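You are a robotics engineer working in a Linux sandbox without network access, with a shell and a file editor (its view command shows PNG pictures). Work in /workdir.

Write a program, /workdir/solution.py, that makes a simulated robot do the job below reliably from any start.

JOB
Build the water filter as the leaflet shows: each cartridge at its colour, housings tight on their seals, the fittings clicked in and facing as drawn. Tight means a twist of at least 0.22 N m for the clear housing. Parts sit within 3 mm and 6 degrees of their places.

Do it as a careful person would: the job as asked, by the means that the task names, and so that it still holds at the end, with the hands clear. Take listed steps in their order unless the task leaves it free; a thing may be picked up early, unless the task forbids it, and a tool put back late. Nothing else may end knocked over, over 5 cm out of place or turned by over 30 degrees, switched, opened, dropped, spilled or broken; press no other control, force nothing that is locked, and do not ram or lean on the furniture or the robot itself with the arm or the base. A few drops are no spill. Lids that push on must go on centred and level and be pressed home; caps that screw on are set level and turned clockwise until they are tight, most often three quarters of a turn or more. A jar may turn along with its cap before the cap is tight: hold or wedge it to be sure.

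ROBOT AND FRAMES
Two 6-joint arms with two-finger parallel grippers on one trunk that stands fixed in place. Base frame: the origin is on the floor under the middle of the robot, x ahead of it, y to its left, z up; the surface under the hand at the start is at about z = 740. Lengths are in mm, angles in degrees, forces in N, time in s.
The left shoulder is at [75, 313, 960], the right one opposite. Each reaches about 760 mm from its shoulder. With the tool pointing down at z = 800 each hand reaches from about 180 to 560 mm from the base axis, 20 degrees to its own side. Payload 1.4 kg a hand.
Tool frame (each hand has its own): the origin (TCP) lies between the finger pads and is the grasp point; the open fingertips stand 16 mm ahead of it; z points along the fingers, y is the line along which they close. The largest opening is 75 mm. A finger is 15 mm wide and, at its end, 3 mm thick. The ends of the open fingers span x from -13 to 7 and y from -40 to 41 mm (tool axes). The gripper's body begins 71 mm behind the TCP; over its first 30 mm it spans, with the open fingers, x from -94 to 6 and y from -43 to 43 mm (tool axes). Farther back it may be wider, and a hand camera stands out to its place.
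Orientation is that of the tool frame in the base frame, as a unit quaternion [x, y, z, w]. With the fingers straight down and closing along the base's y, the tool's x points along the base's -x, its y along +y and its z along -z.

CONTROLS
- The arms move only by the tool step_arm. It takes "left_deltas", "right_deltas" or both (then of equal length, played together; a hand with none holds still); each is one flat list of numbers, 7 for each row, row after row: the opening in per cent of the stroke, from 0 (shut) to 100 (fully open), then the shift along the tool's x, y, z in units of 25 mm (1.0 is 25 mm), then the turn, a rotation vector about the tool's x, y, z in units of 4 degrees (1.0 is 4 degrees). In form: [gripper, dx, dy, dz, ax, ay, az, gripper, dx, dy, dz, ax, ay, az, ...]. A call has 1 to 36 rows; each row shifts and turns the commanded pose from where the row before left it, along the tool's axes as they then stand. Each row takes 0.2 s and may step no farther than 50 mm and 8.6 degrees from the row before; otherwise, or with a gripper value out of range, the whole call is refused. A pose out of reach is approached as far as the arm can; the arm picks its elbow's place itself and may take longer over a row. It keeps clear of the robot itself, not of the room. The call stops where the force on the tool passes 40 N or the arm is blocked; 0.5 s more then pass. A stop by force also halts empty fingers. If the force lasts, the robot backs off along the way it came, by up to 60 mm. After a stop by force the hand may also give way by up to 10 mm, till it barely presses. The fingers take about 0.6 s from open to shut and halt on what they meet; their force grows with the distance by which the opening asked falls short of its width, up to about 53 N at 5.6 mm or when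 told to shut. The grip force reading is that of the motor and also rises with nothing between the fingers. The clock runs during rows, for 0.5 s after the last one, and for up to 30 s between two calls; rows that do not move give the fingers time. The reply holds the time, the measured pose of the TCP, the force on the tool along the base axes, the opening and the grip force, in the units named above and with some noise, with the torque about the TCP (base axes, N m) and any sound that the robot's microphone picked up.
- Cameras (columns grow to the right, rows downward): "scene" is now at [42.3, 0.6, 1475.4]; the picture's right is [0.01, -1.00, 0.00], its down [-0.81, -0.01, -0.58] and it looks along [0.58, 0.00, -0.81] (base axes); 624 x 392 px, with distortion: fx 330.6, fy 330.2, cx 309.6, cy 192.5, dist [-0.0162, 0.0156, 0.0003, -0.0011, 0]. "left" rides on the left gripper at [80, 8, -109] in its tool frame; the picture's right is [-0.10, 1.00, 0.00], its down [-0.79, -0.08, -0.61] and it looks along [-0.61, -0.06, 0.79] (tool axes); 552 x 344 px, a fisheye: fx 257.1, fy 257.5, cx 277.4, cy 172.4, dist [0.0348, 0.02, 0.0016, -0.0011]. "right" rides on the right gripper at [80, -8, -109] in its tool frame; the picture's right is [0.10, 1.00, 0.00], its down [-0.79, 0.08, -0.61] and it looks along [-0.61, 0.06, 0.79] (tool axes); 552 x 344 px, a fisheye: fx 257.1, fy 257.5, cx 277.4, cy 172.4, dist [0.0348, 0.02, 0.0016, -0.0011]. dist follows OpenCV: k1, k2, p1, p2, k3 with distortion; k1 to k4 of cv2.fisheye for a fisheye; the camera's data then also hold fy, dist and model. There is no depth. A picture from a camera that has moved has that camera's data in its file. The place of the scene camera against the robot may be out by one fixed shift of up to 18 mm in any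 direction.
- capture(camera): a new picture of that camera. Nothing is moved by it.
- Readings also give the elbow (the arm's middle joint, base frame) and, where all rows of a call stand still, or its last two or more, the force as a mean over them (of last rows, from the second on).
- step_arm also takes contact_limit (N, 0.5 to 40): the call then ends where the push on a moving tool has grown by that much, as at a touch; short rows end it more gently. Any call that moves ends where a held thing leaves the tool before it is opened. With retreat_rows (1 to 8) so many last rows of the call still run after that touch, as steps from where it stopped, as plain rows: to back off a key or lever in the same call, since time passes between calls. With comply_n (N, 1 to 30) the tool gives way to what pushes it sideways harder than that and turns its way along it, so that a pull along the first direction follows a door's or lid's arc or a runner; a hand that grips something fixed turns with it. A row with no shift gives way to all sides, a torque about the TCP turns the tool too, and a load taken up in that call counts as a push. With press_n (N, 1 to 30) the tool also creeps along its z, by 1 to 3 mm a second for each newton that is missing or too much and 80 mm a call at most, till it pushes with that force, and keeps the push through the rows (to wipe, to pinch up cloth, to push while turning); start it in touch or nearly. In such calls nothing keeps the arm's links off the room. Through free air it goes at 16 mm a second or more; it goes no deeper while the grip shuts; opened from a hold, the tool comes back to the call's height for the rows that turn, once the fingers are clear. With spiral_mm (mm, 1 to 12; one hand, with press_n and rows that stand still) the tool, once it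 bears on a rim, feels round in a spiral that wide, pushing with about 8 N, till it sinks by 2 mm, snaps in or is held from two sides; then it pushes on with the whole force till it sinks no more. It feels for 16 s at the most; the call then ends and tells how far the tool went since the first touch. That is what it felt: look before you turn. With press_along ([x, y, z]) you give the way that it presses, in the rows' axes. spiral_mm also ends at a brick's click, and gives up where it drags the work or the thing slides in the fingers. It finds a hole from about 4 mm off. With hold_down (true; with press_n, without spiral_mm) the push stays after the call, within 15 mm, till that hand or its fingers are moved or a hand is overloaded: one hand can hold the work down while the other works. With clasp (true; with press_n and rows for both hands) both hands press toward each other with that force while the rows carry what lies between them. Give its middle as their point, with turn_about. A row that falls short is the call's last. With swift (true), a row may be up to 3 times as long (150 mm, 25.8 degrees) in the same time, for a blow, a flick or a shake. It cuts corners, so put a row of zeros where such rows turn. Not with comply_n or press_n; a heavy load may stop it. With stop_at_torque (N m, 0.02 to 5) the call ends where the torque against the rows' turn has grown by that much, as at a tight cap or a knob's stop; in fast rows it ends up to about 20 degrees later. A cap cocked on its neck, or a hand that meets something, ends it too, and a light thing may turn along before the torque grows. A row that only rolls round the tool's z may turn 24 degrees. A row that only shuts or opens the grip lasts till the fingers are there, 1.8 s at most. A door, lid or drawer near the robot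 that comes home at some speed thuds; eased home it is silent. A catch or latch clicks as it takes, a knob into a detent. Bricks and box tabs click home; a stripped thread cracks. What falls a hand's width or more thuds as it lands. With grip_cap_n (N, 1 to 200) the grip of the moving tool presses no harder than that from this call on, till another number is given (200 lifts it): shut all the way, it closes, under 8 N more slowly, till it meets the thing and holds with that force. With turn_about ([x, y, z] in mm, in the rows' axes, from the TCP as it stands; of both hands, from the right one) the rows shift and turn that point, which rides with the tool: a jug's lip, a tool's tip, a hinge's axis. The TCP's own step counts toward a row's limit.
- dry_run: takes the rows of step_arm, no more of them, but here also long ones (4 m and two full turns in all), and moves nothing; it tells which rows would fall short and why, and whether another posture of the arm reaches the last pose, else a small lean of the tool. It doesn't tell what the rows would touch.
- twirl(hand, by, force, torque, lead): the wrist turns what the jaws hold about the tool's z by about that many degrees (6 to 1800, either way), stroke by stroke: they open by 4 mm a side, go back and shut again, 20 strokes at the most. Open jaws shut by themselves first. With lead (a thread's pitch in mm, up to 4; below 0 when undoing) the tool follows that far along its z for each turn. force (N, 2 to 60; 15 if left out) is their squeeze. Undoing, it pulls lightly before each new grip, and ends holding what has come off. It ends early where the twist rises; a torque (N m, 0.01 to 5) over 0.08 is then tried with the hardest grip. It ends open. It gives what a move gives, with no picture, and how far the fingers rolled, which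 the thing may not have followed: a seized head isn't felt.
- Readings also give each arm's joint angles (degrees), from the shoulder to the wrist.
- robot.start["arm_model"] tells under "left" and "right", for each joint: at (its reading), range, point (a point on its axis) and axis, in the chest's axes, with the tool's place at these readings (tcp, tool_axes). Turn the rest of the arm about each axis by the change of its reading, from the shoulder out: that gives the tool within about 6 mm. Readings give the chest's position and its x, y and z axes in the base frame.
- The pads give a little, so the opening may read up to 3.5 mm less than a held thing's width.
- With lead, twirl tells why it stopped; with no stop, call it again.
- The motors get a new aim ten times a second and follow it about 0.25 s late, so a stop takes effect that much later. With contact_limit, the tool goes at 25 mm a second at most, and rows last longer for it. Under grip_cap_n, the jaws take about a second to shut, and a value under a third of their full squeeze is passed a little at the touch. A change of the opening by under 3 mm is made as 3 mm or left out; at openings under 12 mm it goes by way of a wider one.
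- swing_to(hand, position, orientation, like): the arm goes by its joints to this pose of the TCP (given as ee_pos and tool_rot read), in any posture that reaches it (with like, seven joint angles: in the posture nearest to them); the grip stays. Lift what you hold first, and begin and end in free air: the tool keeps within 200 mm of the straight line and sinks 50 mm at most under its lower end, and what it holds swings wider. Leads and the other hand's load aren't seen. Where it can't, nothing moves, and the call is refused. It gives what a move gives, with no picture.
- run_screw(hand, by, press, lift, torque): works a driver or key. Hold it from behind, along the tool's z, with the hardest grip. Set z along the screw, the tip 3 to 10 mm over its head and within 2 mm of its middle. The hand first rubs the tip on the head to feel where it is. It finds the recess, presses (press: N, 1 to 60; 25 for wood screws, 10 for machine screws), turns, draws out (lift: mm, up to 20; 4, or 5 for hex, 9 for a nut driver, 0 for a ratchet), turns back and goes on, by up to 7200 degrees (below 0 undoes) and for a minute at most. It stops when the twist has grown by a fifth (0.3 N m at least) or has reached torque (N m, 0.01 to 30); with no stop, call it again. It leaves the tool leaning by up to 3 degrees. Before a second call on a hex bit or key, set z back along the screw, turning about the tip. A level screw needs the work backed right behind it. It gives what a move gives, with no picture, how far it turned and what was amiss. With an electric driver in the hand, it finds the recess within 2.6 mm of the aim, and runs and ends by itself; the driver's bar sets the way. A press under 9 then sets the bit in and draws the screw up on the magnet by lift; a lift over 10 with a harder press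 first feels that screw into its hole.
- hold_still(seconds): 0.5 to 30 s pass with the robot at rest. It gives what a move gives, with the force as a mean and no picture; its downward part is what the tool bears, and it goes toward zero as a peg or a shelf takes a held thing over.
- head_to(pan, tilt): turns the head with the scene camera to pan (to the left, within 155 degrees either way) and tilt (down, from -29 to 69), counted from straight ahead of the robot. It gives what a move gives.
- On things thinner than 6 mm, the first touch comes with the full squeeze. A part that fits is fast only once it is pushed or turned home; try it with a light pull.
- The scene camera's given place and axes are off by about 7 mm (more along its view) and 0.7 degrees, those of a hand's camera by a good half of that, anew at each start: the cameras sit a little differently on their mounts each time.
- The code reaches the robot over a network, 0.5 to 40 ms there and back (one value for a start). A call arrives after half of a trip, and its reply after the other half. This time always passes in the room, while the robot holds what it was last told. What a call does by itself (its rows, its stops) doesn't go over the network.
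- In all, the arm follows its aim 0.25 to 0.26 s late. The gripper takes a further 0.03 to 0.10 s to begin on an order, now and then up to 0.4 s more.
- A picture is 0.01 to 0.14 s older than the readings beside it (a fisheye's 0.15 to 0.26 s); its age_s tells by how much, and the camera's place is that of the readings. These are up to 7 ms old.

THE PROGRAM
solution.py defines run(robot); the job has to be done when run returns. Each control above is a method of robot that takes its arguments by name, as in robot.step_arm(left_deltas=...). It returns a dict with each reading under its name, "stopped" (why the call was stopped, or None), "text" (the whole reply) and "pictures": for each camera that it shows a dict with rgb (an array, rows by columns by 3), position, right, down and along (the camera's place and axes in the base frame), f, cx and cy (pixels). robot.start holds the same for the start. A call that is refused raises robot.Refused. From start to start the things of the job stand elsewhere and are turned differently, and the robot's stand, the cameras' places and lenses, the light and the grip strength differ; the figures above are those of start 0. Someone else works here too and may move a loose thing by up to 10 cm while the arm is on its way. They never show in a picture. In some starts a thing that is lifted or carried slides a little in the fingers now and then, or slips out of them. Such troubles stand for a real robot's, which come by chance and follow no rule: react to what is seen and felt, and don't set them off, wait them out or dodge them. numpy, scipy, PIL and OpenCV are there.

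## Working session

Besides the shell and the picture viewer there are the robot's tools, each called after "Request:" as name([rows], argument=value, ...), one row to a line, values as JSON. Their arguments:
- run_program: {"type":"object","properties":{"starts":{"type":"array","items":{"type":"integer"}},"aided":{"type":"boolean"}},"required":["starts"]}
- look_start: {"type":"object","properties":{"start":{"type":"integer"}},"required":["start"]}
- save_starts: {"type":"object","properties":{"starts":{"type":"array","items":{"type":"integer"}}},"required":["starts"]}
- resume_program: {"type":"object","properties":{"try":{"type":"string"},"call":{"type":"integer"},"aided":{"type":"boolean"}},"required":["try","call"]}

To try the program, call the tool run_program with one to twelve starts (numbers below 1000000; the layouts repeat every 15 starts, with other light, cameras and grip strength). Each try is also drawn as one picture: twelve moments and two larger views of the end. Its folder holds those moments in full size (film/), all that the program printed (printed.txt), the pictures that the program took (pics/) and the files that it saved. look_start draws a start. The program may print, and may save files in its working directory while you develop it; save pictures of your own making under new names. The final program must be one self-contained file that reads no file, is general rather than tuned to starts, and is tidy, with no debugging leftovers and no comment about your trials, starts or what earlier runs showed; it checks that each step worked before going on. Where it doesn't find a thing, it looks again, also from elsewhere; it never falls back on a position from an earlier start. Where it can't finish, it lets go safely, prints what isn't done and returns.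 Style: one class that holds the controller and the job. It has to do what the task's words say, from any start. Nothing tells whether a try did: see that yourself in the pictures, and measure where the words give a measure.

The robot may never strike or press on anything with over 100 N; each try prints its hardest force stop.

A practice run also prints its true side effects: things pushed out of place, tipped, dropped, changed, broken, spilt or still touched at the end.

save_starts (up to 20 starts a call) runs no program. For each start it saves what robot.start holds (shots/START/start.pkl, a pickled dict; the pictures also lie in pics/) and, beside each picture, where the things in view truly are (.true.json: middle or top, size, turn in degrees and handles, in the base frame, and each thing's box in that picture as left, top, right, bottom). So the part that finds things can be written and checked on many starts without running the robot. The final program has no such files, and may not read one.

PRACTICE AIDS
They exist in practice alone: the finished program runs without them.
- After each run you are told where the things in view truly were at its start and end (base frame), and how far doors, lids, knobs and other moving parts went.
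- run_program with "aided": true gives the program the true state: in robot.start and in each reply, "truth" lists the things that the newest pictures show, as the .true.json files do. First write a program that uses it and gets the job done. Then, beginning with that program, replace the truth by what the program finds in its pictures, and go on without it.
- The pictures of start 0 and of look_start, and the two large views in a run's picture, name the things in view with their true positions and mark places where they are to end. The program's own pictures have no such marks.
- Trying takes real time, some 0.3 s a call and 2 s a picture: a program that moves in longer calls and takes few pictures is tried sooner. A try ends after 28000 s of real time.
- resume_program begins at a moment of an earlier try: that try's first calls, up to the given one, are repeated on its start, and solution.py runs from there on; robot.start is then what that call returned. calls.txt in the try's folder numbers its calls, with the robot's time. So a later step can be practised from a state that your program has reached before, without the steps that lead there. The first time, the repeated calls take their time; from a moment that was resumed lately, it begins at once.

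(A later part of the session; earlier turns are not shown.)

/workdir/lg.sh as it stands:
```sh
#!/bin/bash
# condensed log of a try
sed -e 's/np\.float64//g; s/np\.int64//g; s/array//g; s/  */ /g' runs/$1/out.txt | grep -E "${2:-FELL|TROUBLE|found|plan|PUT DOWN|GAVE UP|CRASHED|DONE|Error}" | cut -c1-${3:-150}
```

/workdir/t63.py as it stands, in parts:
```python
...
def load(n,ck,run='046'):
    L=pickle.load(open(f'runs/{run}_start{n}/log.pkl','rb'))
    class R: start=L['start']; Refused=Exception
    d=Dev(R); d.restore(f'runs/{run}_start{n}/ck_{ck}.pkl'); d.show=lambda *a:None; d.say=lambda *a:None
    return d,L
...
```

Request:
run_program(starts=[51,52,53,54,55,56,57,58,59,60,61,62], aided=true)

```text
start 51: the program ran to its end; ended at 1624 s after 1125 calls; force stops 0; side effects: none; picture: runs/048_start51/film.png
truly, at the start (base frame, mm): filter base middle [513.0, 3.0, 770.0], turned -88.0 degrees; red seal middle [336.0, 416.0, 762.0], turned -89.0 degrees; sediment cartridge middle [520.0, 334.0, 802.0], turned -89.0 degrees; red seal middle [336.0, 332.0, 762.0], turned -89.0 degrees; carbon cartridge middle [521.0, 250.0, 802.0], turned -89.0 degrees; red seal middle [337.0, 248.0, 762.0], turned -89.0 degrees; mineral cartridge middle [520.0, 418.0, 802.0], turned -89.0 degrees; clear housing middle [518.0, -253.0, 819.0], turned -92.0 degrees; clear housing middle [515.0, -337.0, 819.0], turned -92.0 degrees; clear housing middle [512.0, -421.0, 819.0], turned -92.0 degrees; inlet elbow middle [428.0, 392.0, 776.0], turned -89.0 degrees; pressure gauge middle [429.0, 283.0, 787.0], turned -89.0 degrees; swan-neck spout middle [396.0, -301.0, 827.0], turned -92.0 degrees; tap wheel middle [393.0, -402.0, 764.0],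 turned -92.0 degrees; cartridge board middle [428.0, 333.0, 754.0], turned -89.0 degrees; housing board middle [455.0, -335.0, 754.0], turned -92.0 degrees
truly, at the end (base frame, mm): filter base middle [513.0, 3.0, 770.0], turned -88.0 degrees; red seal middle [512.0, 4.0, 774.0], turned -156.0 degrees; sediment cartridge middle [509.0, 88.0, 836.0], turned -119.0 degrees; red seal middle [516.0, -82.0, 774.0], turned -165.0 degrees; carbon cartridge middle [512.0, 4.0, 836.0], turned -113.0 degrees; red seal middle [510.0, 88.0, 774.0], turned -71.0 degrees; mineral cartridge middle [516.0, -82.0, 836.0], turned -144.0 degrees; clear housing middle [509.0, 88.0, 843.0], turned -55.0 degrees; clear housing middle [513.0, 3.0, 843.0], turned -37.0 degrees; clear housing middle [516.0, -81.0, 843.0], turned -15.0 degrees; inlet elbow middle [536.0, 173.0, 796.0], turned -89.0 degrees; pressure gauge middle [478.0, 162.0, 807.0], turned -88.0 degrees; swan-neck spout middle [551.0, -181.0, 848.0], turned -87.0 degrees; tap wheel middle [491.0, -158.0, 799.0], turned -59.0 degrees; cartridge board middle [429.0, 333.0, 754.0], turned -89.0 degrees; housing board middle [455.0, -335.0, 754.0], turned -92.0 degrees

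start 52: the program ran to its end; ended at 1237 s after 899 calls; force stops 0; side effects: none; picture: runs/048_start52/film.png
truly, at the start (base frame, mm): filter base middle [513.0, 5.0, 770.0], turned -84.0 degrees; red seal middle [355.0, 423.0, 762.0], turned -87.0 degrees; sediment cartridge middle [543.0, 349.0, 802.0], turned -87.0 degrees; red seal middle [360.0, 339.0, 762.0], turned -87.0 degrees; carbon cartridge middle [548.0, 265.0, 802.0], turned -87.0 degrees; red seal middle [364.0, 256.0, 762.0], turned -87.0 degrees; mineral cartridge middle [539.0, 433.0, 802.0], turned -87.0 degrees; clear housing middle [535.0, -257.0, 819.0], turned -92.0 degrees; clear housing middle [532.0, -341.0, 819.0], turned -92.0 degrees; clear housing middle [529.0, -425.0, 819.0], turned -92.0 degrees; inlet elbow middle [448.0, 403.0, 776.0], turned -87.0 degrees; pressure gauge middle [454.0, 294.0, 787.0], turned -87.0 degrees; swan-neck spout middle [413.0, -306.0, 827.0], turned -92.0 degrees; tap wheel middle [409.0, -407.0, 764.0], turned -92.0 degrees; cartridge board middle [451.0, 344.0, 754.0], turned -87.0 degrees; housing board middle [472.0, -339.0, 754.0], turned -92.0 degrees
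truly, at the end (base frame, mm): filter base middle [513.0, 5.0, 770.0], turned -85.0 degrees; red seal middle [505.0, 89.0, 774.0], turned -134.0 degrees; sediment cartridge middle [505.0, 89.0, 836.0], turned -116.0 degrees; red seal middle [513.0, 5.0, 774.0], turned -129.0 degrees; carbon cartridge middle [513.0, 4.0, 836.0], turned -116.0 degrees; red seal middle [521.0, -81.0, 774.0], turned -109.0 degrees; mineral cartridge middle [522.0, -80.0, 836.0], turned -143.0 degrees; clear housing middle [505.0, 89.0, 843.0], turned -71.0 degrees; clear housing middle [513.0, 5.0, 843.0], turned -7.0 degrees; clear housing middle [521.0, -80.0, 843.0], turned -59.0 degrees; inlet elbow middle [527.0, 175.0, 796.0], turned -85.0 degrees; pressure gauge middle [470.0, 161.0, 807.0], turned -85.0 degrees; swan-neck spout middle [561.0, -178.0, 848.0], turned -84.0 degrees; tap wheel middle [500.0, -157.0, 799.0], turned -57.0 degrees; cartridge board middle [452.0, 344.0, 754.0], turned -87.0 degrees; housing board middle [472.0, -339.0, 754.0], turned -92.0 degrees

start 53: the program ran to its end; ended at 1232 s after 876 calls; force stops 0; side effects: none; picture: runs/048_start53/film.png
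truly, at the start (base frame, mm): filter base middle [477.0, 24.0, 770.0], turned -94.0 degrees; red seal middle [373.0, 439.0, 762.0], turned -90.0 degrees; sediment cartridge middle [557.0, 355.0, 802.0], turned -90.0 degrees; red seal middle [373.0, 355.0, 762.0], turned -90.0 degrees; carbon cartridge middle [557.0, 271.0, 802.0], turned -90.0 degrees; red seal middle [373.0, 271.0, 762.0], turned -90.0 degrees; mineral cartridge middle [557.0, 439.0, 802.0], turned -90.0 degrees; clear housing middle [507.0, -241.0, 819.0], turned -94.0 degrees; clear housing middle [502.0, -325.0, 819.0], turned -94.0 degrees; clear housing middle [496.0, -409.0, 819.0], turned -94.0 degrees; inlet elbow middle [465.0, 413.0, 776.0], turned -90.0 degrees; pressure gauge middle [465.0, 305.0, 787.0], turned -90.0 degrees; swan-neck spout middle [384.0, -286.0, 827.0], turned -94.0 degrees; tap wheel middle [377.0, -387.0, 764.0], turned -94.0 degrees; housing board middle [442.0, -321.0, 754.0], turned -94.0 degrees; cartridge board middle [465.0, 355.0, 754.0], turned -90.0 degrees
truly, at the end (base frame, mm): filter base middle [477.0, 24.0, 770.0], turned -93.0 degrees; red seal middle [482.0, 109.0, 774.0], turned -138.0 degrees; sediment cartridge middle [482.0, 108.0, 836.0], turned -120.0 degrees; red seal middle [477.0, 23.0, 774.0], turned -134.0 degrees; carbon cartridge middle [478.0, 24.0, 836.0], turned -119.0 degrees; red seal middle [473.0, -61.0, 774.0], turned -124.0 degrees; mineral cartridge middle [472.0, -60.0, 836.0], turned -148.0 degrees; clear housing middle [482.0, 109.0, 843.0], turned -25.0 degrees; clear housing middle [477.0, 24.0, 843.0], turned -4.0 degrees; clear housing middle [472.0, -61.0, 843.0], turned -57.0 degrees; inlet elbow middle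 [517.0, 190.0, 796.0], turned -94.0 degrees; pressure gauge middle [459.0, 185.0, 807.0], turned -94.0 degrees; swan-neck spout middle [495.0, -163.0, 848.0], turned -97.0 degrees; tap wheel middle [440.0, -134.0, 799.0], turned -71.0 degrees; housing board middle [442.0, -321.0, 754.0], turned -94.0 degrees; cartridge board middle [465.0, 355.0, 754.0], turned -90.0 degrees

start 54: the program ran to its end; ended at 1252 s after 898 calls; force stops 0; side effects: none; picture: runs/048_start54/film.png
truly, at the start (base frame, mm): filter base middle [491.0, 9.0, 770.0], turned -87.0 degrees; red seal middle [344.0, 433.0, 762.0], turned -90.0 degrees; sediment cartridge middle [527.0, 348.0, 802.0], turned -90.0 degrees; red seal middle [343.0, 349.0, 762.0], turned -90.0 degrees; carbon cartridge middle [526.0, 264.0, 802.0], turned -90.0 degrees; red seal middle [342.0, 265.0, 762.0], turned -90.0 degrees; mineral cartridge middle [528.0, 432.0, 802.0], turned -90.0 degrees; clear housing middle [522.0, -272.0, 819.0], turned -97.0 degrees; clear housing middle [512.0, -356.0, 819.0], turned -97.0 degrees; clear housing middle [502.0, -439.0, 819.0], turned -97.0 degrees; inlet elbow middle [436.0, 407.0, 776.0], turned -90.0 degrees; pressure gauge middle [435.0, 298.0, 787.0], turned -90.0 degrees; swan-neck spout middle [396.0, -311.0, 827.0], turned -97.0 degrees; tap wheel middle [385.0, -411.0, 764.0], turned -97.0 degrees; housing board middle [452.0, -349.0, 754.0], turned -97.0 degrees; cartridge board middle [435.0, 348.0, 754.0], turned -90.0 degrees
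truly, at the end (base frame, mm): filter base middle [491.0, 8.0, 770.0], turned -87.0 degrees; red seal middle [486.0, 93.0, 774.0], turned -143.0 degrees; sediment cartridge middle [486.0, 93.0, 836.0], turned -126.0 degrees; red seal middle [490.0, 8.0, 774.0], turned -136.0 degrees; carbon cartridge middle [491.0, 8.0, 836.0], turned -120.0 degrees; red seal middle [496.0, -76.0, 774.0], turned -99.0 degrees; mineral cartridge middle [495.0, -76.0, 836.0], turned -149.0 degrees; clear housing middle [486.0, 93.0, 843.0], turned -17.0 degrees; clear housing middle [491.0, 8.0, 843.0], turned 5.0 degrees; clear housing middle [496.0, -76.0, 843.0], turned -61.0 degrees; inlet elbow middle [511.0, 178.0, 796.0], turned -88.0 degrees; pressure gauge middle [453.0, 166.0, 807.0], turned -86.0 degrees; swan-neck spout middle [532.0, -175.0, 848.0], turned -86.0 degrees; tap wheel middle [472.0, -153.0, 799.0], turned -58.0 degrees; cartridge board middle [435.0, 348.0, 754.0], turned -90.0 degrees; housing board middle [452.0, -349.0, 754.0], turned -97.0 degrees

start 55: the program ran to its end; ended at 1242 s after 901 calls; force stops 0; side effects: none; picture: runs/048_start55/film.png
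truly, at the start (base frame, mm): filter base middle [486.0, 23.0, 770.0], turned -96.0 degrees; red seal middle [373.0, 439.0, 762.0], turned -90.0 degrees; sediment cartridge middle [557.0, 355.0, 802.0], turned -90.0 degrees; red seal middle [373.0, 355.0, 762.0], turned -90.0 degrees; carbon cartridge middle [557.0, 271.0, 802.0], turned -90.0 degrees; red seal middle [373.0, 271.0, 762.0], turned -90.0 degrees; mineral cartridge middle [557.0, 439.0, 802.0], turned -90.0 degrees; clear housing middle [517.0, -248.0, 819.0], turned -96.0 degrees; clear housing middle [509.0, -331.0, 819.0], turned -96.0 degrees; clear housing middle [500.0, -415.0, 819.0], turned -96.0 degrees; inlet elbow middle [465.0, 413.0, 776.0], turned -90.0 degrees; pressure gauge middle [465.0, 305.0, 787.0], turned -90.0 degrees; swan-neck spout middle [392.0, -289.0, 827.0], turned -96.0 degrees; tap wheel middle [382.0, -389.0, 764.0], turned -96.0 degrees; housing board middle [449.0, -325.0, 754.0], turned -96.0 degrees; cartridge board middle [465.0, 355.0, 754.0], turned -90.0 degrees
truly, at the end (base frame, mm): filter base middle [486.0, 23.0, 770.0], turned -96.0 degrees; red seal middle [496.0, 107.0, 774.0], turned -139.0 degrees; sediment cartridge middle [496.0, 107.0, 836.0], turned -121.0 degrees; red seal middle [486.0, 23.0, 774.0], turned -134.0 degrees; carbon cartridge middle [487.0, 23.0, 836.0], turned -119.0 degrees; red seal middle [477.0, -62.0, 774.0], turned -125.0 degrees; mineral cartridge middle [477.0, -62.0, 836.0], turned -147.0 degrees; clear housing middle [496.0, 108.0, 843.0], turned -34.0 degrees; clear housing middle [486.0, 23.0, 843.0], turned -7.0 degrees; clear housing middle [477.0, -61.0, 843.0], turned -59.0 degrees; inlet elbow middle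 [535.0, 187.0, 796.0], turned -97.0 degrees; pressure gauge middle [476.0, 185.0, 807.0], turned -97.0 degrees; swan-neck spout middle [496.0, -165.0, 848.0], turned -96.0 degrees; tap wheel middle [441.0, -133.0, 799.0], turned -73.0 degrees; cartridge board middle [465.0, 355.0, 754.0], turned -90.0 degrees; housing board middle [449.0, -325.0, 754.0], turned -96.0 degrees

start 56: the program ran to its end; ended at 1222 s after 880 calls; force stops 0; side effects: none; picture: runs/048_start56/film.png
truly, at the start (base frame, mm): filter base middle [506.0, -2.0, 770.0], turned -85.0 degrees; red seal middle [347.0, 444.0, 762.0], turned -95.0 degrees; sediment cartridge middle [523.0, 345.0, 802.0], turned -95.0 degrees; red seal middle [340.0, 360.0, 762.0], turned -95.0 degrees; carbon cartridge middle [516.0, 261.0, 802.0], turned -95.0 degrees; red seal middle [333.0, 277.0, 762.0], turned -95.0 degrees; mineral cartridge middle [530.0, 429.0, 802.0], turned -95.0 degrees; clear housing middle [506.0, -259.0, 819.0], turned -85.0 degrees; clear housing middle [513.0, -342.0, 819.0], turned -85.0 degrees; clear housing middle [520.0, -426.0, 819.0], turned -85.0 degrees; inlet elbow middle [436.0, 411.0, 776.0], turned -95.0 degrees; pressure gauge middle [427.0, 303.0, 787.0], turned -95.0 degrees; swan-neck spout middle [391.0, -321.0, 827.0], turned -85.0 degrees; tap wheel middle [399.0, -422.0, 764.0], turned -85.0 degrees; cartridge board middle [431.0, 353.0, 754.0], turned -95.0 degrees; housing board middle [453.0, -347.0, 754.0], turned -85.0 degrees
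truly, at the end (base frame, mm): filter base middle [506.0, -2.0, 770.0], turned -85.0 degrees; red seal middle [499.0, 82.0, 774.0], turned -150.0 degrees; sediment cartridge middle [499.0, 82.0, 836.0], turned -128.0 degrees; red seal middle [506.0, -3.0, 774.0], turned -143.0 degrees; carbon cartridge middle [506.0, -3.0, 836.0], turned -125.0 degrees; red seal middle [513.0, -87.0, 774.0], turned -92.0 degrees; mineral cartridge middle [512.0, -87.0, 836.0], turned -145.0 degrees; clear housing middle [499.0, 82.0, 843.0], turned -23.0 degrees; clear housing middle [506.0, -2.0, 843.0], turned -35.0 degrees; clear housing middle [513.0, -87.0, 843.0], turned -60.0 degrees; inlet elbow middle [522.0, 168.0, 796.0], turned -85.0 degrees; pressure gauge middle [465.0, 155.0, 807.0], turned -85.0 degrees; swan-neck spout middle [551.0, -185.0, 848.0], turned -85.0 degrees; tap wheel middle [491.0, -164.0, 799.0], turned -46.0 degrees; cartridge board middle [431.0, 353.0, 754.0], turned -95.0 degrees; housing board middle [453.0, -347.0, 754.0], turned -85.0 degrees

start 57: the program ran to its end; ended at 1256 s after 912 calls; force stops 0; side effects: none; picture: runs/048_start57/film.png
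truly, at the start (base frame, mm): filter base middle [502.0, 4.0, 770.0], turned -87.0 degrees; red seal middle [368.0, 432.0, 762.0], turned -89.0 degrees; sediment cartridge middle [554.0, 351.0, 802.0], turned -89.0 degrees; red seal middle [370.0, 348.0, 762.0], turned -89.0 degrees; carbon cartridge middle [555.0, 267.0, 802.0], turned -89.0 degrees; red seal middle [371.0, 264.0, 762.0], turned -89.0 degrees; mineral cartridge middle [552.0, 435.0, 802.0], turned -89.0 degrees; clear housing middle [515.0, -263.0, 819.0], turned -91.0 degrees; clear housing middle [514.0, -347.0, 819.0], turned -91.0 degrees; clear housing middle [513.0, -431.0, 819.0], turned -91.0 degrees; inlet elbow middle [461.0, 408.0, 776.0], turned -89.0 degrees; pressure gauge middle [462.0, 300.0, 787.0], turned -89.0 degrees; swan-neck spout middle [394.0, -314.0, 827.0], turned -91.0 degrees; tap wheel middle [393.0, -415.0, 764.0], turned -91.0 degrees; housing board middle [454.0, -346.0, 754.0], turned -91.0 degrees; cartridge board middle [462.0, 350.0, 754.0], turned -89.0 degrees
truly, at the end (base frame, mm): filter base middle [501.0, 4.0, 770.0], turned -87.0 degrees; red seal middle [496.0, 89.0, 774.0], turned -139.0 degrees; sediment cartridge middle [497.0, 89.0, 836.0], turned -123.0 degrees; red seal middle [501.0, 4.0, 774.0], turned -134.0 degrees; carbon cartridge middle [501.0, 4.0, 836.0], turned -118.0 degrees; red seal middle [506.0, -81.0, 774.0], turned -116.0 degrees; mineral cartridge middle [507.0, -81.0, 836.0], turned -146.0 degrees; clear housing middle [496.0, 89.0, 843.0], turned -29.0 degrees; clear housing middle [501.0, 4.0, 843.0], turned -35.0 degrees; clear housing middle [506.0, -81.0, 843.0], turned -57.0 degrees; inlet elbow middle [522.0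, 174.0, 796.0], turned -87.0 degrees; pressure gauge middle [464.0, 162.0, 807.0], turned -86.0 degrees; swan-neck spout middle [542.0, -180.0, 848.0], turned -86.0 degrees; tap wheel middle [483.0, -157.0, 799.0], turned -54.0 degrees; cartridge board middle [461.0, 350.0, 754.0], turned -89.0 degrees; housing board middle [454.0, -346.0, 754.0], turned -91.0 degrees

start 58: the program ran to its end; ended at 988 s after 606 calls; force stops 0; side effects: none; picture: runs/048_start58/film.png
truly, at the start (base frame, mm): filter base middle [492.0, 52.0, 770.0], turned -86.0 degrees; red seal middle [345.0, 480.0, 762.0], turned -84.0 degrees; sediment cartridge middle [537.0, 414.0, 802.0], turned -84.0 degrees; red seal middle [354.0, 396.0, 762.0], turned -84.0 degrees; carbon cartridge middle [545.0, 331.0, 802.0], turned -84.0 degrees; red seal middle [362.0, 313.0, 762.0], turned -84.0 degrees; mineral cartridge middle [528.0, 498.0, 802.0], turned -84.0 degrees; clear housing middle [532.0, -214.0, 819.0], turned -89.0 degrees; clear housing middle [532.0, -298.0, 819.0], turned -89.0 degrees; clear housing middle [533.0, -382.0, 819.0], turned -89.0 degrees; inlet elbow middle [439.0, 464.0, 776.0], turned -84.0 degrees; pressure gauge middle [450.0, 356.0, 787.0], turned -84.0 degrees; swan-neck spout middle [412.0, -269.0, 827.0], turned -90.0 degrees; tap wheel middle [413.0, -370.0, 764.0], turned -89.0 degrees; housing board middle [472.0, -299.0, 754.0], turned -89.0 degrees; cartridge board middle [445.0, 405.0, 754.0], turned -84.0 degrees
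truly, at the end (base frame, mm): filter base middle [492.0, 52.0, 770.0], turned -86.0 degrees; red seal middle [492.0, 51.0, 774.0], turned -153.0 degrees; sediment cartridge middle [537.0, 415.0, 802.0], turned -84.0 degrees; red seal middle [499.0, -33.0, 774.0], turned -140.0 degrees; carbon cartridge middle [545.0, 331.0, 802.0], turned -84.0 degrees; red seal middle [334.0, 259.0, 749.0], turned -93.0 degrees; mineral cartridge middle [528.0, 498.0, 802.0], turned -84.0 degrees; clear housing middle [532.0, -214.0, 819.0], turned -89.0 degrees; clear housing middle [532.0, -298.0, 819.0], turned -89.0 degrees; clear housing middle [533.0, -382.0, 819.0], turned -89.0 degrees; inlet elbow middle [439.0, 464.0, 776.0], turned -84.0 degrees; pressure gauge middle [450.0, 356.0, 787.0], turned -84.0 degrees; swan-neck spout middle [412.0, -269.0, 827.0], turned -90.0 degrees; tap wheel middle [413.0, -370.0, 764.0], turned -89.0 degrees; cartridge board middle [445.0, 405.0, 754.0], turned -84.0 degrees; housing board middle [472.0, -299.0, 754.0], turned -89.0 degrees
Stopped because the hand has missed the seal. Not done: seal, orange cartridge, black cartridge, white cartridge, housing, housing, housing, spout, elbow, wheel, gauge.

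start 59: the program ran to its end; ended at 1315 s after 922 calls; force stops 0; side effects: none; picture: runs/048_start59/film.png
truly, at the start (base frame, mm): filter base middle [519.0, 27.0, 770.0], turned -91.0 degrees; red seal middle [373.0, 439.0, 762.0], turned -90.0 degrees; sediment cartridge middle [557.0, 355.0, 802.0], turned -90.0 degrees; red seal middle [373.0, 355.0, 762.0], turned -90.0 degrees; carbon cartridge middle [557.0, 271.0, 802.0], turned -90.0 degrees; red seal middle [373.0, 271.0, 762.0], turned -90.0 degrees; mineral cartridge middle [557.0, 439.0, 802.0], turned -90.0 degrees; clear housing middle [520.0, -266.0, 819.0], turned -91.0 degrees; clear housing middle [519.0, -350.0, 819.0], turned -91.0 degrees; clear housing middle [518.0, -434.0, 819.0], turned -91.0 degrees; inlet elbow middle [465.0, 413.0, 776.0], turned -90.0 degrees; pressure gauge middle [465.0, 305.0, 787.0], turned -90.0 degrees; swan-neck spout middle [399.0, -318.0, 827.0], turned -91.0 degrees; tap wheel middle [398.0, -419.0, 764.0], turned -91.0 degrees; cartridge board middle [465.0, 355.0, 754.0], turned -90.0 degrees; housing board middle [459.0, -349.0, 754.0], turned -91.0 degrees
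truly, at the end (base frame, mm): filter base middle [519.0, 27.0, 770.0], turned -91.0 degrees; red seal middle [519.0, 27.0, 774.0], turned -144.0 degrees; sediment cartridge middle [521.0, 111.0, 836.0], turned -118.0 degrees; red seal middle [516.0, -59.0, 774.0], turned -138.0 degrees; carbon cartridge middle [519.0, 27.0, 836.0], turned -112.0 degrees; red seal middle [520.0, 112.0, 774.0], turned -56.0 degrees; mineral cartridge middle [518.0, -58.0, 836.0], turned -143.0 degrees; clear housing middle [521.0, 112.0, 843.0], turned -11.0 degrees; clear housing middle [519.0, 27.0, 843.0], turned -35.0 degrees; clear housing middle [517.0, -58.0, 843.0], turned -54.0 degrees; inlet elbow middle [552.0, 194.0, 796.0], turned -92.0 degrees; pressure gauge middle [494.0, 187.0, 807.0], turned -92.0 degrees; swan-neck spout middle [545.0, -160.0, 848.0], turned -92.0 degrees; tap wheel middle [487.0, -133.0, 799.0], turned -60.0 degrees; cartridge board middle [465.0, 355.0, 754.0], turned -90.0 degrees; housing board middle [459.0, -350.0, 754.0], turned -91.0 degrees

start 60: the program ran to its end; ended at 1457 s after 1044 calls; force stops 0; side effects: none; picture: runs/048_start60/film.png
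truly, at the start (base frame, mm): filter base middle [506.0, 53.0, 770.0], turned -78.0 degrees; red seal middle [373.0, 484.0, 762.0], turned -91.0 degrees; sediment cartridge middle [555.0, 396.0, 802.0], turned -91.0 degrees; red seal middle [371.0, 400.0, 762.0], turned -91.0 degrees; carbon cartridge middle [553.0, 312.0, 802.0], turned -91.0 degrees; red seal middle [369.0, 316.0, 762.0], turned -91.0 degrees; mineral cartridge middle [557.0, 480.0, 802.0], turned -91.0 degrees; clear housing middle [531.0, -213.0, 819.0], turned -94.0 degrees; clear housing middle [526.0, -296.0, 819.0], turned -94.0 degrees; clear housing middle [521.0, -380.0, 819.0], turned -94.0 degrees; inlet elbow middle [464.0, 457.0, 776.0], turned -91.0 degrees; pressure gauge middle [462.0, 348.0, 787.0], turned -91.0 degrees; swan-neck spout middle [408.0, -258.0, 827.0], turned -94.0 degrees; tap wheel middle [402.0, -359.0, 764.0], turned -94.0 degrees; cartridge board middle [463.0, 398.0, 754.0], turned -91.0 degrees; housing board middle [466.0, -293.0, 754.0], turned -94.0 degrees
truly, at the end (base frame, mm): filter base middle [505.0, 53.0, 770.0], turned -78.0 degrees; red seal middle [505.0, 53.0, 774.0], turned -151.0 degrees; sediment cartridge middle [487.0, 136.0, 836.0], turned -125.0 degrees; red seal middle [524.0, -30.0, 774.0], turned -143.0 degrees; carbon cartridge middle [505.0, 53.0, 836.0], turned -121.0 degrees; red seal middle [487.0, 137.0, 774.0], turned -84.0 degrees; mineral cartridge middle [523.0, -30.0, 836.0], turned -139.0 degrees; clear housing middle [487.0, 136.0, 843.0], turned -42.0 degrees; clear housing middle [505.0, 53.0, 843.0], turned -31.0 degrees; clear housing middle [524.0, -30.0, 843.0], turned -61.0 degrees; inlet elbow middle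 [498.0, 224.0, 796.0], turned -78.0 degrees; pressure gauge middle [444.0, 203.0, 807.0], turned -78.0 degrees; swan-neck spout middle [575.0, -122.0, 848.0], turned -77.0 degrees; tap wheel middle [512.0, -109.0, 799.0], turned -69.0 degrees; cartridge board middle [463.0, 398.0, 754.0], turned -91.0 degrees; housing board middle [466.0, -293.0, 754.0], turned -94.0 degrees

start 61: the program ran to its end; ended at 1354 s after 948 calls; force stops 0; side effects: none; picture: runs/048_start61/film.png
truly, at the start (base frame, mm): filter base middle [501.0, 21.0, 770.0], turned -88.0 degrees; red seal middle [378.0, 435.0, 762.0], turned -89.0 degrees; sediment cartridge middle [564.0, 355.0, 802.0], turned -89.0 degrees; red seal middle [380.0, 351.0, 762.0], turned -89.0 degrees; carbon cartridge middle [566.0, 271.0, 802.0], turned -89.0 degrees; red seal middle [382.0, 267.0, 762.0], turned -89.0 degrees; mineral cartridge middle [562.0, 439.0, 802.0], turned -89.0 degrees; clear housing middle [516.0, -258.0, 819.0], turned -83.0 degrees; clear housing middle [526.0, -341.0, 819.0], turned -83.0 degrees; clear housing middle [536.0, -425.0, 819.0], turned -83.0 degrees; inlet elbow middle [471.0, 411.0, 776.0], turned -89.0 degrees; pressure gauge middle [473.0, 303.0, 787.0], turned -89.0 degrees; swan-neck spout middle [403.0, -325.0, 827.0], turned -83.0 degrees; tap wheel middle [416.0, -426.0, 764.0], turned -83.0 degrees; housing board middle [466.0, -349.0, 754.0], turned -83.0 degrees; cartridge board middle [472.0, 353.0, 754.0], turned -89.0 degrees
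truly, at the end (base frame, mm): filter base middle [500.0, 20.0, 770.0], turned -88.0 degrees; red seal middle [498.0, 104.0, 774.0], turned -136.0 degrees; sediment cartridge middle [497.0, 105.0, 836.0], turned -119.0 degrees; red seal middle [500.0, 20.0, 774.0], turned -131.0 degrees; carbon cartridge middle [500.0, 20.0, 836.0], turned -117.0 degrees; red seal middle [502.0, -65.0, 774.0], turned -120.0 degrees; mineral cartridge middle [503.0, -66.0, 836.0], turned -145.0 degrees; clear housing middle [498.0, 105.0, 843.0], turned -36.0 degrees; clear housing middle [500.0, 20.0, 843.0], turned -24.0 degrees; clear housing middle [503.0, -65.0, 843.0], turned -57.0 degrees; inlet elbow middle [525.0, 189.0, 796.0], turned -89.0 degrees; pressure gauge middle [467.0, 179.0, 807.0], turned -88.0 degrees; swan-neck spout middle [536.0, -165.0, 848.0], turned -87.0 degrees; tap wheel middle [477.0, -141.0, 799.0], turned -58.0 degrees; cartridge board middle [472.0, 353.0, 754.0], turned -89.0 degrees; housing board middle [466.0, -349.0, 754.0], turned -83.0 degrees

start 62: the program ran to its end; ended at 1241 s after 872 calls; force stops 0; side effects: none; picture: runs/048_start62/film.png
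truly, at the start (base frame, mm): filter base middle [511.0, 18.0, 770.0], turned -106.0 degrees; red seal middle [373.0, 439.0, 762.0], turned -90.0 degrees; sediment cartridge middle [557.0, 355.0, 802.0], turned -90.0 degrees; red seal middle [373.0, 355.0, 762.0], turned -90.0 degrees; carbon cartridge middle [557.0, 271.0, 802.0], turned -90.0 degrees; red seal middle [373.0, 271.0, 762.0], turned -90.0 degrees; mineral cartridge middle [557.0, 439.0, 802.0], turned -90.0 degrees; clear housing middle [510.0, -244.0, 819.0], turned -90.0 degrees; clear housing middle [510.0, -328.0, 819.0], turned -90.0 degrees; clear housing middle [511.0, -412.0, 819.0], turned -90.0 degrees; inlet elbow middle [465.0, 413.0, 776.0], turned -90.0 degrees; pressure gauge middle [465.0, 305.0, 787.0], turned -90.0 degrees; swan-neck spout middle [390.0, -298.0, 827.0], turned -90.0 degrees; tap wheel middle [391.0, -399.0, 764.0], turned -90.0 degrees; cartridge board middle [465.0, 355.0, 754.0], turned -90.0 degrees; housing board middle [450.0, -329.0, 754.0], turned -90.0 degrees
truly, at the end (base frame, mm): filter base middle [511.0, 18.0, 770.0], turned -105.0 degrees; red seal middle [533.0, 100.0, 774.0], turned -138.0 degrees; sediment cartridge middle [534.0, 99.0, 836.0], turned -120.0 degrees; red seal middle [510.0, 18.0, 774.0], turned -134.0 degrees; carbon cartridge middle [511.0, 18.0, 836.0], turned -116.0 degrees; red seal middle [488.0, -65.0, 774.0], turned -123.0 degrees; mineral cartridge middle [489.0, -64.0, 836.0], turned -147.0 degrees; clear housing middle [533.0, 100.0, 843.0], turned -22.0 degrees; clear housing middle [511.0, 18.0, 843.0], turned -19.0 degrees; clear housing middle [488.0, -64.0, 843.0], turned -54.0 degrees; inlet elbow middle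 [585.0, 172.0, 796.0], turned -107.0 degrees; pressure gauge middle [526.0, 180.0, 807.0], turned -107.0 degrees; swan-neck spout middle [487.0, -168.0, 848.0], turned -112.0 degrees; tap wheel middle [441.0, -129.0, 799.0], turned -73.0 degrees; cartridge board middle [465.0, 355.0, 754.0], turned -90.0 degrees; housing board middle [450.0, -329.0, 754.0], turned -90.0 degrees
```

```bash
cd /workdir; for n in 51 52 53 54 55 56 57 58 59 60 61 62; do echo "== $n"; ./lg.sh 048_start$n 'FELL|TROUBLE|GAVE UP|CRASHED|DONE spout|DONE elbow|DONE gauge|DONE wheel|slid|thud|stroked' 130; done
```

```text
== 51
[138] HEARD thud
[152] FELL seal [([335, 416, 762], 0, -89.0), ([336, 332, 762], 0, -89.0), ([292, 81, 742], 0, -89.0)]
[238] slid 0.14 0.65
[948] HEARD thud
[949] TROUBLE stopped in row 1 (right hand): the held thing left the tool; the commanded pose is now the measured one
[1083] TROUBLE stopped in row 2 (right hand): the held thing left the tool; the commanded pose is now the measured one
[1268] stroke 95.62 95.62 0 [([-85.1, -1.0, 103.0], 0, 33), ([0.0, 0.0, 103.0], 0, 51), ([84.1, 0.1, 109.0], 0, -16)] [-0.02 -0.03
[1284] stroke 99.61 195.22 0 [([-85.1, -1.0, 103.0], 0, 33), ([0.0, 0.0, 103.0], 0, 51), ([84.1, 0.1, 108.0], 0, -116)] [0.06 0.16
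[1300] stroke 99.64 294.87 0 [([-85.1, -1.0, 103.0], 0, 33), ([0.0, 0.0, 103.0], 0, 51), ([84.1, 0.1, 107.0], 0, 145)] [-0.03 -0.0
[1318] stroke 99.73 394.59 0 [([-85.1, -1.0, 103.0], 0, 33), ([0.0, 0.0, 103.0], 0, 51), ([84.1, 0.1, 106.0], 0, 45)] [0.07 0.05 0
[1333] stroke 100.17 494.76 0 [([-85.1, -1.0, 103.0], 0, 33), ([0.0, 0.0, 103.0], 0, 51), ([84.1, 0.1, 105.0], 0, -56)] [ 0.31 -0.
[1351] stroke 99.68 594.44 0 [([-85.1, -1.0, 103.0], 0, 33), ([0.0, 0.0, 103.0], 0, 51), ([84.1, 0.1, 105.0], 0, -155)] [-0.09 0.0
[1366] stroke 99.39 693.83 0 [([-85.1, -1.0, 103.0], 0, 33), ([0.0, 0.0, 103.0], 0, 51), ([84.1, 0.1, 104.0], 0, 105)] [ 0.01 -0.0
[1380] stroke 31.71 725.54 1 [([-85.1, -1.0, 103.0], 0, 33), ([0.0, 0.0, 103.0], 0, 51), ([84.1, 0.1, 103.0], 0, 74)] [ 0.03 -0.01
[1382] stroke 2.27 727.81 2 [([-85.1, -1.0, 103.0], 0, 33), ([0.0, 0.0, 103.0], 0, 51), ([84.1, 0.1, 103.0], 0, 73)] [0.08 0.27 0.
[1386] DONE housing [([-85.1, -1.0, 103.0], 0, 33), ([0.0, 0.0, 103.0], 0, 51), ([84.1, 0.1, 103.0], 0, 73)] thud
[1438] DONE spout [([185.2, 31.6, 108.0], 0, 1)] snap
[1492] DONE elbow [([-169.1, 28.9, 56.0], 0, -1)] snap
[1553] DONE wheel [([160.1, -27.6, 59.0], 0, 29)] snap
[1609] DONE gauge [([-160.1, -29.4, 67.0], 0, 0)] snap
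== 52
[1043] DONE spout [([186.5, 31.9, 108.0], 0, 1)] snap
[1097] DONE elbow [([-168.1, 28.8, 56.0], 0, 0)] snap
[1161] DONE wheel [([160.3, -27.1, 59.0], 0, 28)] snap
[1222] DONE gauge [([-159.2, -29.2, 67.0], 0, 0)] snap
== 53
[1054] DONE spout [([185.8, 27.8, 108.0], 0, -4)] snap
[1107] DONE elbow [([-167.9, 31.3, 56.0], 0, -1)] snap
[1165] DONE wheel [([159.7, -28.7, 59.0], 0, 22)] snap
[1218] DONE gauge [([-159.8, -26.4, 67.0], 0, -1)] snap
== 54
[1060] DONE spout [([184.9, 31.4, 108.0], 0, 1)] snap
[1117] DONE elbow [([-168.7, 28.9, 56.0], 0, -1)] snap
[1178] DONE wheel [([159.8, -27.4, 59.0], 0, 29)] snap
[1237] DONE gauge [([-159.8, -29.7, 67.0], 0, 1)] snap
== 55
[1050] DONE spout [([185.9, 29.6, 108.0], 0, 0)] snap
[1115] DONE elbow [([-168.2, 31.6, 56.0], 0, -1)] snap
[1169] DONE wheel [([159.8, -28.4, 59.0], 0, 23)] snap
[1227] DONE gauge [([-160.1, -26.9, 67.0], 0, -1)] snap
== 56
[1044] DONE spout [([186.2, 28.9, 108.0], 0, 0)] snap
[1099] DONE elbow [([-168.0, 30.8, 56.0], 0, 0)] snap
[1154] DONE wheel [([160.1, -29.1, 59.0], 0, 39)] snap
[1207] DONE gauge [([-160.0, -27.2, 67.0], 0, 0)] snap
== 57
[1071] DONE spout [([185.9, 31.3, 108.0], 0, 1)] snap
[1128] DONE elbow [([-168.7, 29.9, 56.0], 0, 0)] snap
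[1186] DONE wheel [([159.8, -26.4, 59.0], 0, 33)] snap
[1241] DONE gauge [([-159.7, -28.7, 67.0], 0, 1)] snap
== 58
[143] FELL seal [([345, 480, 762], 0, -84.0), ([354, 396, 762], 0, -84.0), ([343, 269, 751], 19, -81.0)]
[296] TROUBLE the hand has missed the seal
[377] TROUBLE the hand has missed the seal
[460] TROUBLE the hand has missed the seal
[529] TROUBLE the seal is not where it was
[607] TROUBLE the hand has missed the seal
[684] TROUBLE the hand has missed the seal
[763] TROUBLE the hand has missed the seal
[849] TROUBLE the hand has missed the seal
[930] TROUBLE stopped in row 2 (left hand): the held thing left the tool; the commanded pose is now the measured one
[972] TROUBLE the hand has missed the seal
== 59
[153] FELL seal [([373, 439, 762], 0, -90.0), ([373, 355, 762], 0, -90.0), ([362, 236, 754], 0, -90.0)]
[1130] DONE spout [([186.5, 29.3, 108.0], 0, -1)] snap
[1192] DONE elbow [([-167.6, 30.1, 56.0], 0, -1)] snap
[1242] DONE wheel [([160.5, -29.2, 59.0], 0, 31)] snap
[1300] DONE gauge [([-159.5, -27.8, 67.0], 0, -1)] snap
== 60
[148] FELL seal [([373, 484, 762], 0, -91.0), ([371, 400, 762], 0, -91.0), ([354, 275, 752], 22, -94.0)]
[287] TROUBLE the seal is not where it was
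[397] stroked [([-0.2, -1.0, 34.0], 0, -73), ([84.9, 0.3, 34.0], 0, -66), ([-83.1, 3.4, 43.0], 20, -3)] [ 0.9 -0.4 3.3]
[406] stroked [([-0.2, -1.0, 34.0], 0, -73), ([84.9, 0.3, 34.0], 0, -66), ([-83.1, 3.4, 43.0], 20, -4)] [-0.6 1.2 9.1]
[422] stroked [([-0.2, -1.0, 34.0], 0, -73), ([84.9, 0.3, 34.0], 0, -66), ([-86.1, -1.1, 34.0], 0, -7)] [ 1.4 -0.9 -0.1]
[434] stroked [([-0.2, -1.0, 34.0], 0, -73), ([84.9, 0.3, 34.0], 0, -66), ([-86.1, -1.1, 34.0], 0, -7)] [-0.2 0.5 4.4]
[1273] DONE spout [([185.7, 32.1, 108.0], 0, 1)] snap
[1330] DONE elbow [([-168.7, 28.7, 56.0], 0, 0)] snap
[1382] DONE wheel [([159.9, -26.8, 59.0], 0, 9)] snap
[1443] DONE gauge [([-159.4, -28.5, 67.0], 0, 0)] snap
== 61
[629] slid 0.53 0.56
[632] TROUBLE stopped in row 5 (right hand): the held thing left the tool; the commanded pose is now the measured one
[1172] DONE spout [([186.1, 29.5, 108.0], 0, 1)] snap
[1229] DONE elbow [([-168.0, 30.9, 56.0], 0, -1)] snap
[1283] DONE wheel [([160.1, -28.6, 59.0], 0, 30)] snap
[1340] DONE gauge [([-160.1, -27.4, 67.0], 0, 0)] snap
== 62
[417] slid 0.28 0.54
[1047] DONE spout [([185.9, 25.0, 108.0], 0, -7)] snap
[1100] DONE elbow [([-167.9, 31.6, 56.0], 0, -2)] snap
[1163] DONE wheel [([160.1, -29.6, 59.0], 0, 32)] snap
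[1226] DONE gauge [([-160.4, -27.4, 67.0], 0, -2)] snap
```

```bash
cd /workdir; for n in 62 53; do ./lg.sh 048_start$n '.' 190 | sed -n '/CHECKPOINT s9/,/CHECKPOINT s10/p' | grep -v "MOVED"; done
```

```text
[994] CHECKPOINT s9 calls 655
[1000] landmark right 0.91 101 [-1.51 -0.66 -1.66 -0.26 0.45 -0.05]
[1000] locate spout 0.63 [-1.89 -0.43 -0.55 -0.18 0.31 -0.88] 2.22
[1000] plan spout lean 19.85 20.97 False
[1004] landmark right 0.97 65 [-0.81 0.19 0.31 0.01 0.03 -0.09]
[1004] locate spout 0.61 [-0.35 -0.27 -0.02 -0.1 -0.12 5.2 ] 2.37
[1011] gripped 0.43 [ 0.76 -1.08 -1.34 -0.24 -0.2 0.17] 63.7 52.1
[1014] in hand 0.62 110 [ 0.4 -0.12 0.72 0.16 -0.47 0.34] 63.7
[1019] in hand 0.49 110 [ 0.11 0.31 -0.07 0.26 -0.24 0.12] 63.7
[1022] in hand 0.43 111 [-0.05 0.36 0.23 0.24 -0.14 0.02] 63.7
[1022] landmark base 0.87 61 [-0.34 0.03 0.74 0.01 -0.06 0.05]
[1028] over (0, 0) 0.32 1.7 [([185.6, 25.9, 121.0], 1, -7)]
[1034] sink 0 1.87 [-0.27 -0.02] [-1.9 0.4 5.2] [([185.6, 25.9, 109.0], 0, -7)]
[1035] seated 2.06 [-0.33 -0.53 2.46] [([185.6, 25.9, 109.0], 0, -7)]
[1036] push 8 [-0.36 -0.33 -0.82 -0.06 0.15 -0.03] [-0.31 -0.23 6.26] [([185.6, 25.9, 109.0], 0, -7)] 
[1038] push 12 [-0.76 -0.25 -1.35 -0.07 0.2 -0. ] [-1.14 -0.39 10.67] [([185.6, 25.9, 109.0], 0, -7)] 
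[1039] push 16 [-1.27 -0.53 -2. -0.18 0.43 0.09] [-1.13 -0.83 13.36] [([185.6, 25.9, 109.0], 0, -7)] 
[1040] push 20 [-1.76 -0.89 -2.4 -0.28 0.44 0.07] [ 0.57 -0.25 17.96] [([185.6, 25.9, 109.0], 0, -7)] 
[1041] push 24 [-2.63 -1.19 -2.89 -0.35 0.66 0.07] [-0.01 0.04 19.41] [([185.6, 25.9, 109.0], 0, -7)] 
[1042] HEARD snap
[1042] push 28 [-5.03 -2.29 -5.89 -0.58 1.28 0.04] [-0.54 -1.04 23.22] [([185.9, 25.0, 108.0], 0, -7)] snap
[1047] landmark base 0.82 79 [ 0.08 -0.33 -0.11 -0.01 0.06 0.11]
[1047] stands 0.34 113 [-0.04 0.07 -1.04 0.04 0.42 1.09]
[1047] DONE spout [([185.9, 25.0, 108.0], 0, -7)] snap
[1047] CHECKPOINT s10 calls 704
[1003] CHECKPOINT s9 calls 674
[1008] landmark right 0.94 103 [-2.53 -1.69 -1.58 -0.19 0.61 -0.16]
[1008] locate spout 0.55 [-1.64 -0.51 -0.42 0. 0.22 -0.77] 2.15
[1008] plan spout lean 20.29 19.49 False
[1012] landmark right 0.97 65 [-1.73 -0.56 0.73 -0.08 -0.04 0.01]
[1012] locate spout 0.63 [-0.23 0.07 -0.17 0.2 0.13 4.1 ] 2.58
[1017] gripped 0.26 [-0.26 0.12 -1.52 -0.04 0.13 -0.13] 63.7 58.5
[1021] in hand 0.64 111 [ 1.55 -0.77 -1.68 -0.45 -0.83 -0.33] 63.7
[1026] in hand 0.62 113 [ 0.18 0.31 -0.67 0.1 0.41 -0.46] 63.7
[1028] in hand 0.57 113 [ 0.13 -0.13 -0.07 -0.08 0.03 -0.31] 63.7
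[1028] landmark base 0.82 77 [ 0.47 1.36 1.06 0.11 -0.16 0.43]
[1036] over (0, 0) 0.22 2.36 [([186.8, 27.8, 124.0], 0, -4)]
[1041] sink 0 -0.17 [-0.06 -0.21] [-0.1 0. 4.2] [([186.9, 26.8, 109.0], 0, -4)]
[1042] seated -0.44 [0.36 0.25 3.8 ] [([186.9, 26.8, 109.0], 0, -4)]
[1044] push 8 [-0.22 -1.01 -0.87 -0.07 0.12 -0.01] [2.27 1.15 9.27] [([186.9, 26.8, 109.0], 0, -4)] 
[1045] push 12 [-1.79 -0.55 -2.04 -0.27 0.39 0.11] [ 1.04 0.67 10.24] [([186.9, 26.8, 109.0], 0, -4)] 
[1046] push 16 [-2.89 0.03 -2.6 -0.33 0.6 0.22] [ 1.79 0.67 12.43] [([186.9, 26.8, 109.0], 0, -4)] 
[1047] push 20 [-2.52 -0.94 -3.56 -0.41 0.74 0.19] [-0.11 0.84 15.09] [([186.9, 26.8, 109.0], 0, -4)] 
[1048] push 24 [-3.89 -1.14 -5.66 -0.58 1.07 0.22] [ 1.08 0.13 19.56] [([186.9, 26.8, 108.0], 0, -4)] 
[1049] HEARD snap
[1049] SLID spout [-7.7 2.2 -6.1] 0 tool [ 487. -176. 880.] 63.7
[1049] push 28 [-4.36 -1.78 -7.66 -0.66 1.28 0.16] [ 0.9 1.34 22.68] [([186.9, 26.8, 108.0], 0, -4)] snap
[1054] landmark base 0.76 143 [ 1.19 0.21 0.59 -0.09 -0.11 0.28]
[1054] stands 0.62 114 [ 0.56 -0.79 -1.97 -0.52 0.14 1.79]
[1054] DONE spout [([185.8, 27.8, 108.0], 0, -4)] snap
[1054] CHECKPOINT s10 calls 721
```

```bash
cd /workdir; grep -h "DONE spout" runs/04[2-8]*/out.txt | sed -e 's/np\.float64//g; s/np\.int64//g' | sed 's/.*\], //; s/)\].*//' | tr '\n' ';'; echo; for f in runs/04[48]*/out.txt; do echo -n "$(echo $f | cut -c6-16) "; grep "locate spout" $f | sed 's/  */ /g; s/.*\[.* \([-0-9.]*\) *\] .*/\1/' | tr '\n' ' '; grep "DONE spout" $f | sed -e 's/np\.float64//g; s/np\.int64//g' | sed 's/.*\], //; s/)\].*//'; done; python - <<'E'
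import pickle
L=pickle.load(open('/workdir/runs/048_start62/log.pkl','rb'))
for i,e in enumerate(L['log']):
    if e['tag']=='step9': print(i,e['cam'],[t for t in e['truth'] if 'spout' in t['name']])
E
```

```text
0, -1;0, -3;0, -1;0, -4;0, -3;0, -4;0, -3;0, -3;0, -2;0, 1;0, -1;0, 1;0, 0;0, 0;0, 1;0, 1;0, 1;0, 0;0, 0;0, 2;0, 1;0, 1;0, 1;0, 1;0, -4;0, 1;0, 0;0, 0;0, 1;0, -1;0, 1;0, 1;0, -7;
044_start13 044_start14 [1031] locate spout 0.57 [-1.98 -0.73 -0.2 -0.21 0.22 -0.86] [1036] locate spout 0.67 [ 0.1 -0.15 -0.55 -0.25 0.09 -0.28] 0, 1
044_start15 [984] locate spout 0.51 [-2.31 -1.43 0.19 -0.17 0.27 0.01] [989] locate spout 0.68 [-0.25 0.19 0.1 0.17 0.22 -0.62] 0, -1
044_start16 [1002] locate spout 0.42 [-2.07 -0.86 0.57 -0.18 -0.1 2.42] [1007] locate spout 0.66 [ 0.53 -0.07 0.09 -0.06 -0.03 -3.14] 0, 1
044_start17 [978] locate spout 0.62 [-3.23 -2.07 0.13 -0.56 0.28 0.01] [982] locate spout 0.58 [-0.95 -0.18 0.18 -0.06 0.43 -0.09] 0, 0
044_start18 [960] locate spout 0.56 [-2.27 -0.56 0.27 -0.43 0.27 -0.15] [964] locate spout 0.62 [ 0.48 0.19 -0.56 0.15 0.07 -0.36] 0, 0
044_start20 [1026] locate spout 0.54 [-1.98 -0.95 -0.45 -0.16 0.27 -0.89] [1031] locate spout 0.62 [ 0.17 0.2 -0.57 0.07 0.07 0.03] 0, 1
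044_start21 [990] locate spout 0.53 [-2.15 -0.75 -0.29 -0.11 0.19 -0.76] [994] locate spout 0.67 [ 0.51 0.16 -0.49 0.19 0.1 -0.47] 0, 1
044_start23 [994] locate spout 0.57 [-2.26 -1.37 -0.85 -0.2 0.18 -0.48] [998] locate spout 0.62 [ 0.12 0.04 -0.25 0.17 0.23 -0.77] 0, 1
044_start25 [983] locate spout 0.57 [-1.7 -1.84 -0.52 -0.55 0.17 -0.39] [988] locate spout 0.6 [ 0.12 0.02 0.11 0.23 0.1 -0.63] 0, 0
044_start26 [1029] locate spout 0.49 [-1.59 -1.04 0.33 -0.24 0.2 -0.68] [1033] locate spout 0.55 [-0.94 0.01 1.38 0.12 0.23 -0.66] 0, 0
044_start7/ [1026] locate spout 0.6 [-1.6 -1.32 -0.29 -0.24 0.21 -1.29] [1031] locate spout 0.64 [-0.39 -0. 0.71 0.12 0.16 -0.46] 0, 2
048_start51 -2.45 0.21 0, 1
048_start52 -1.25 -0.18 0, 1
048_start53 -0.77  0, -4
048_start54 -0.72 -0.03 0, 1
048_start55 -0.28 0.12 0, 0
048_start56 0.22 0.35 0, 0
048_start57  0.17 0, 1
048_start58 048_start59 1.38 -5.63 0, -1
048_start60 -0.26 -0.55 0, 1
048_start61 0.13 -0.52 0, 1
048_start62 -0.88  0, -7
84 right [{'name': 'swan-neck spout', 'centre': [390.0, -298.0, 827.0], 'size': [71.0, 19.0, 148.0], 'yaw': -90.0, 'tilt': 3, 'foot_top_z': [752.0, 902.0]}]
85 right [{'name': 'swan-neck spout', 'centre': [390.0, -298.0, 827.0], 'size': [71.0, 19.0, 148.0], 'yaw': -90.0, 'tilt': 3, 'foot_top_z': [752.0, 902.0]}]
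86 right [{'name': 'swan-neck spout', 'centre': [386.0, -296.0, 856.0], 'size': [71.0, 19.0, 148.0], 'yaw': -90.0, 'tilt': 1, 'foot_top_z': [782.0, 930.0]}]
87 right [{'name': 'swan-neck spout', 'centre': [485.0, -168.0, 883.0], 'size': [71.0, 19.0, 148.0], 'yaw': -111.0, 'tilt': 1, 'foot_top_z': [809.0, 957.0]}]
88 right [{'name': 'swan-neck spout', 'centre': [487.0, -168.0, 871.0], 'size': [71.0, 19.0, 148.0], 'yaw': -111.0, 'tilt': 1, 'foot_top_z': [797.0, 945.0]}]
89 right [{'name': 'swan-neck spout', 'centre': [487.0, -168.0, 848.0], 'size': [71.0, 19.0, 148.0], 'yaw': -112.0, 'tilt': 0, 'foot_top_z': [774.0, 922.0]}]
```

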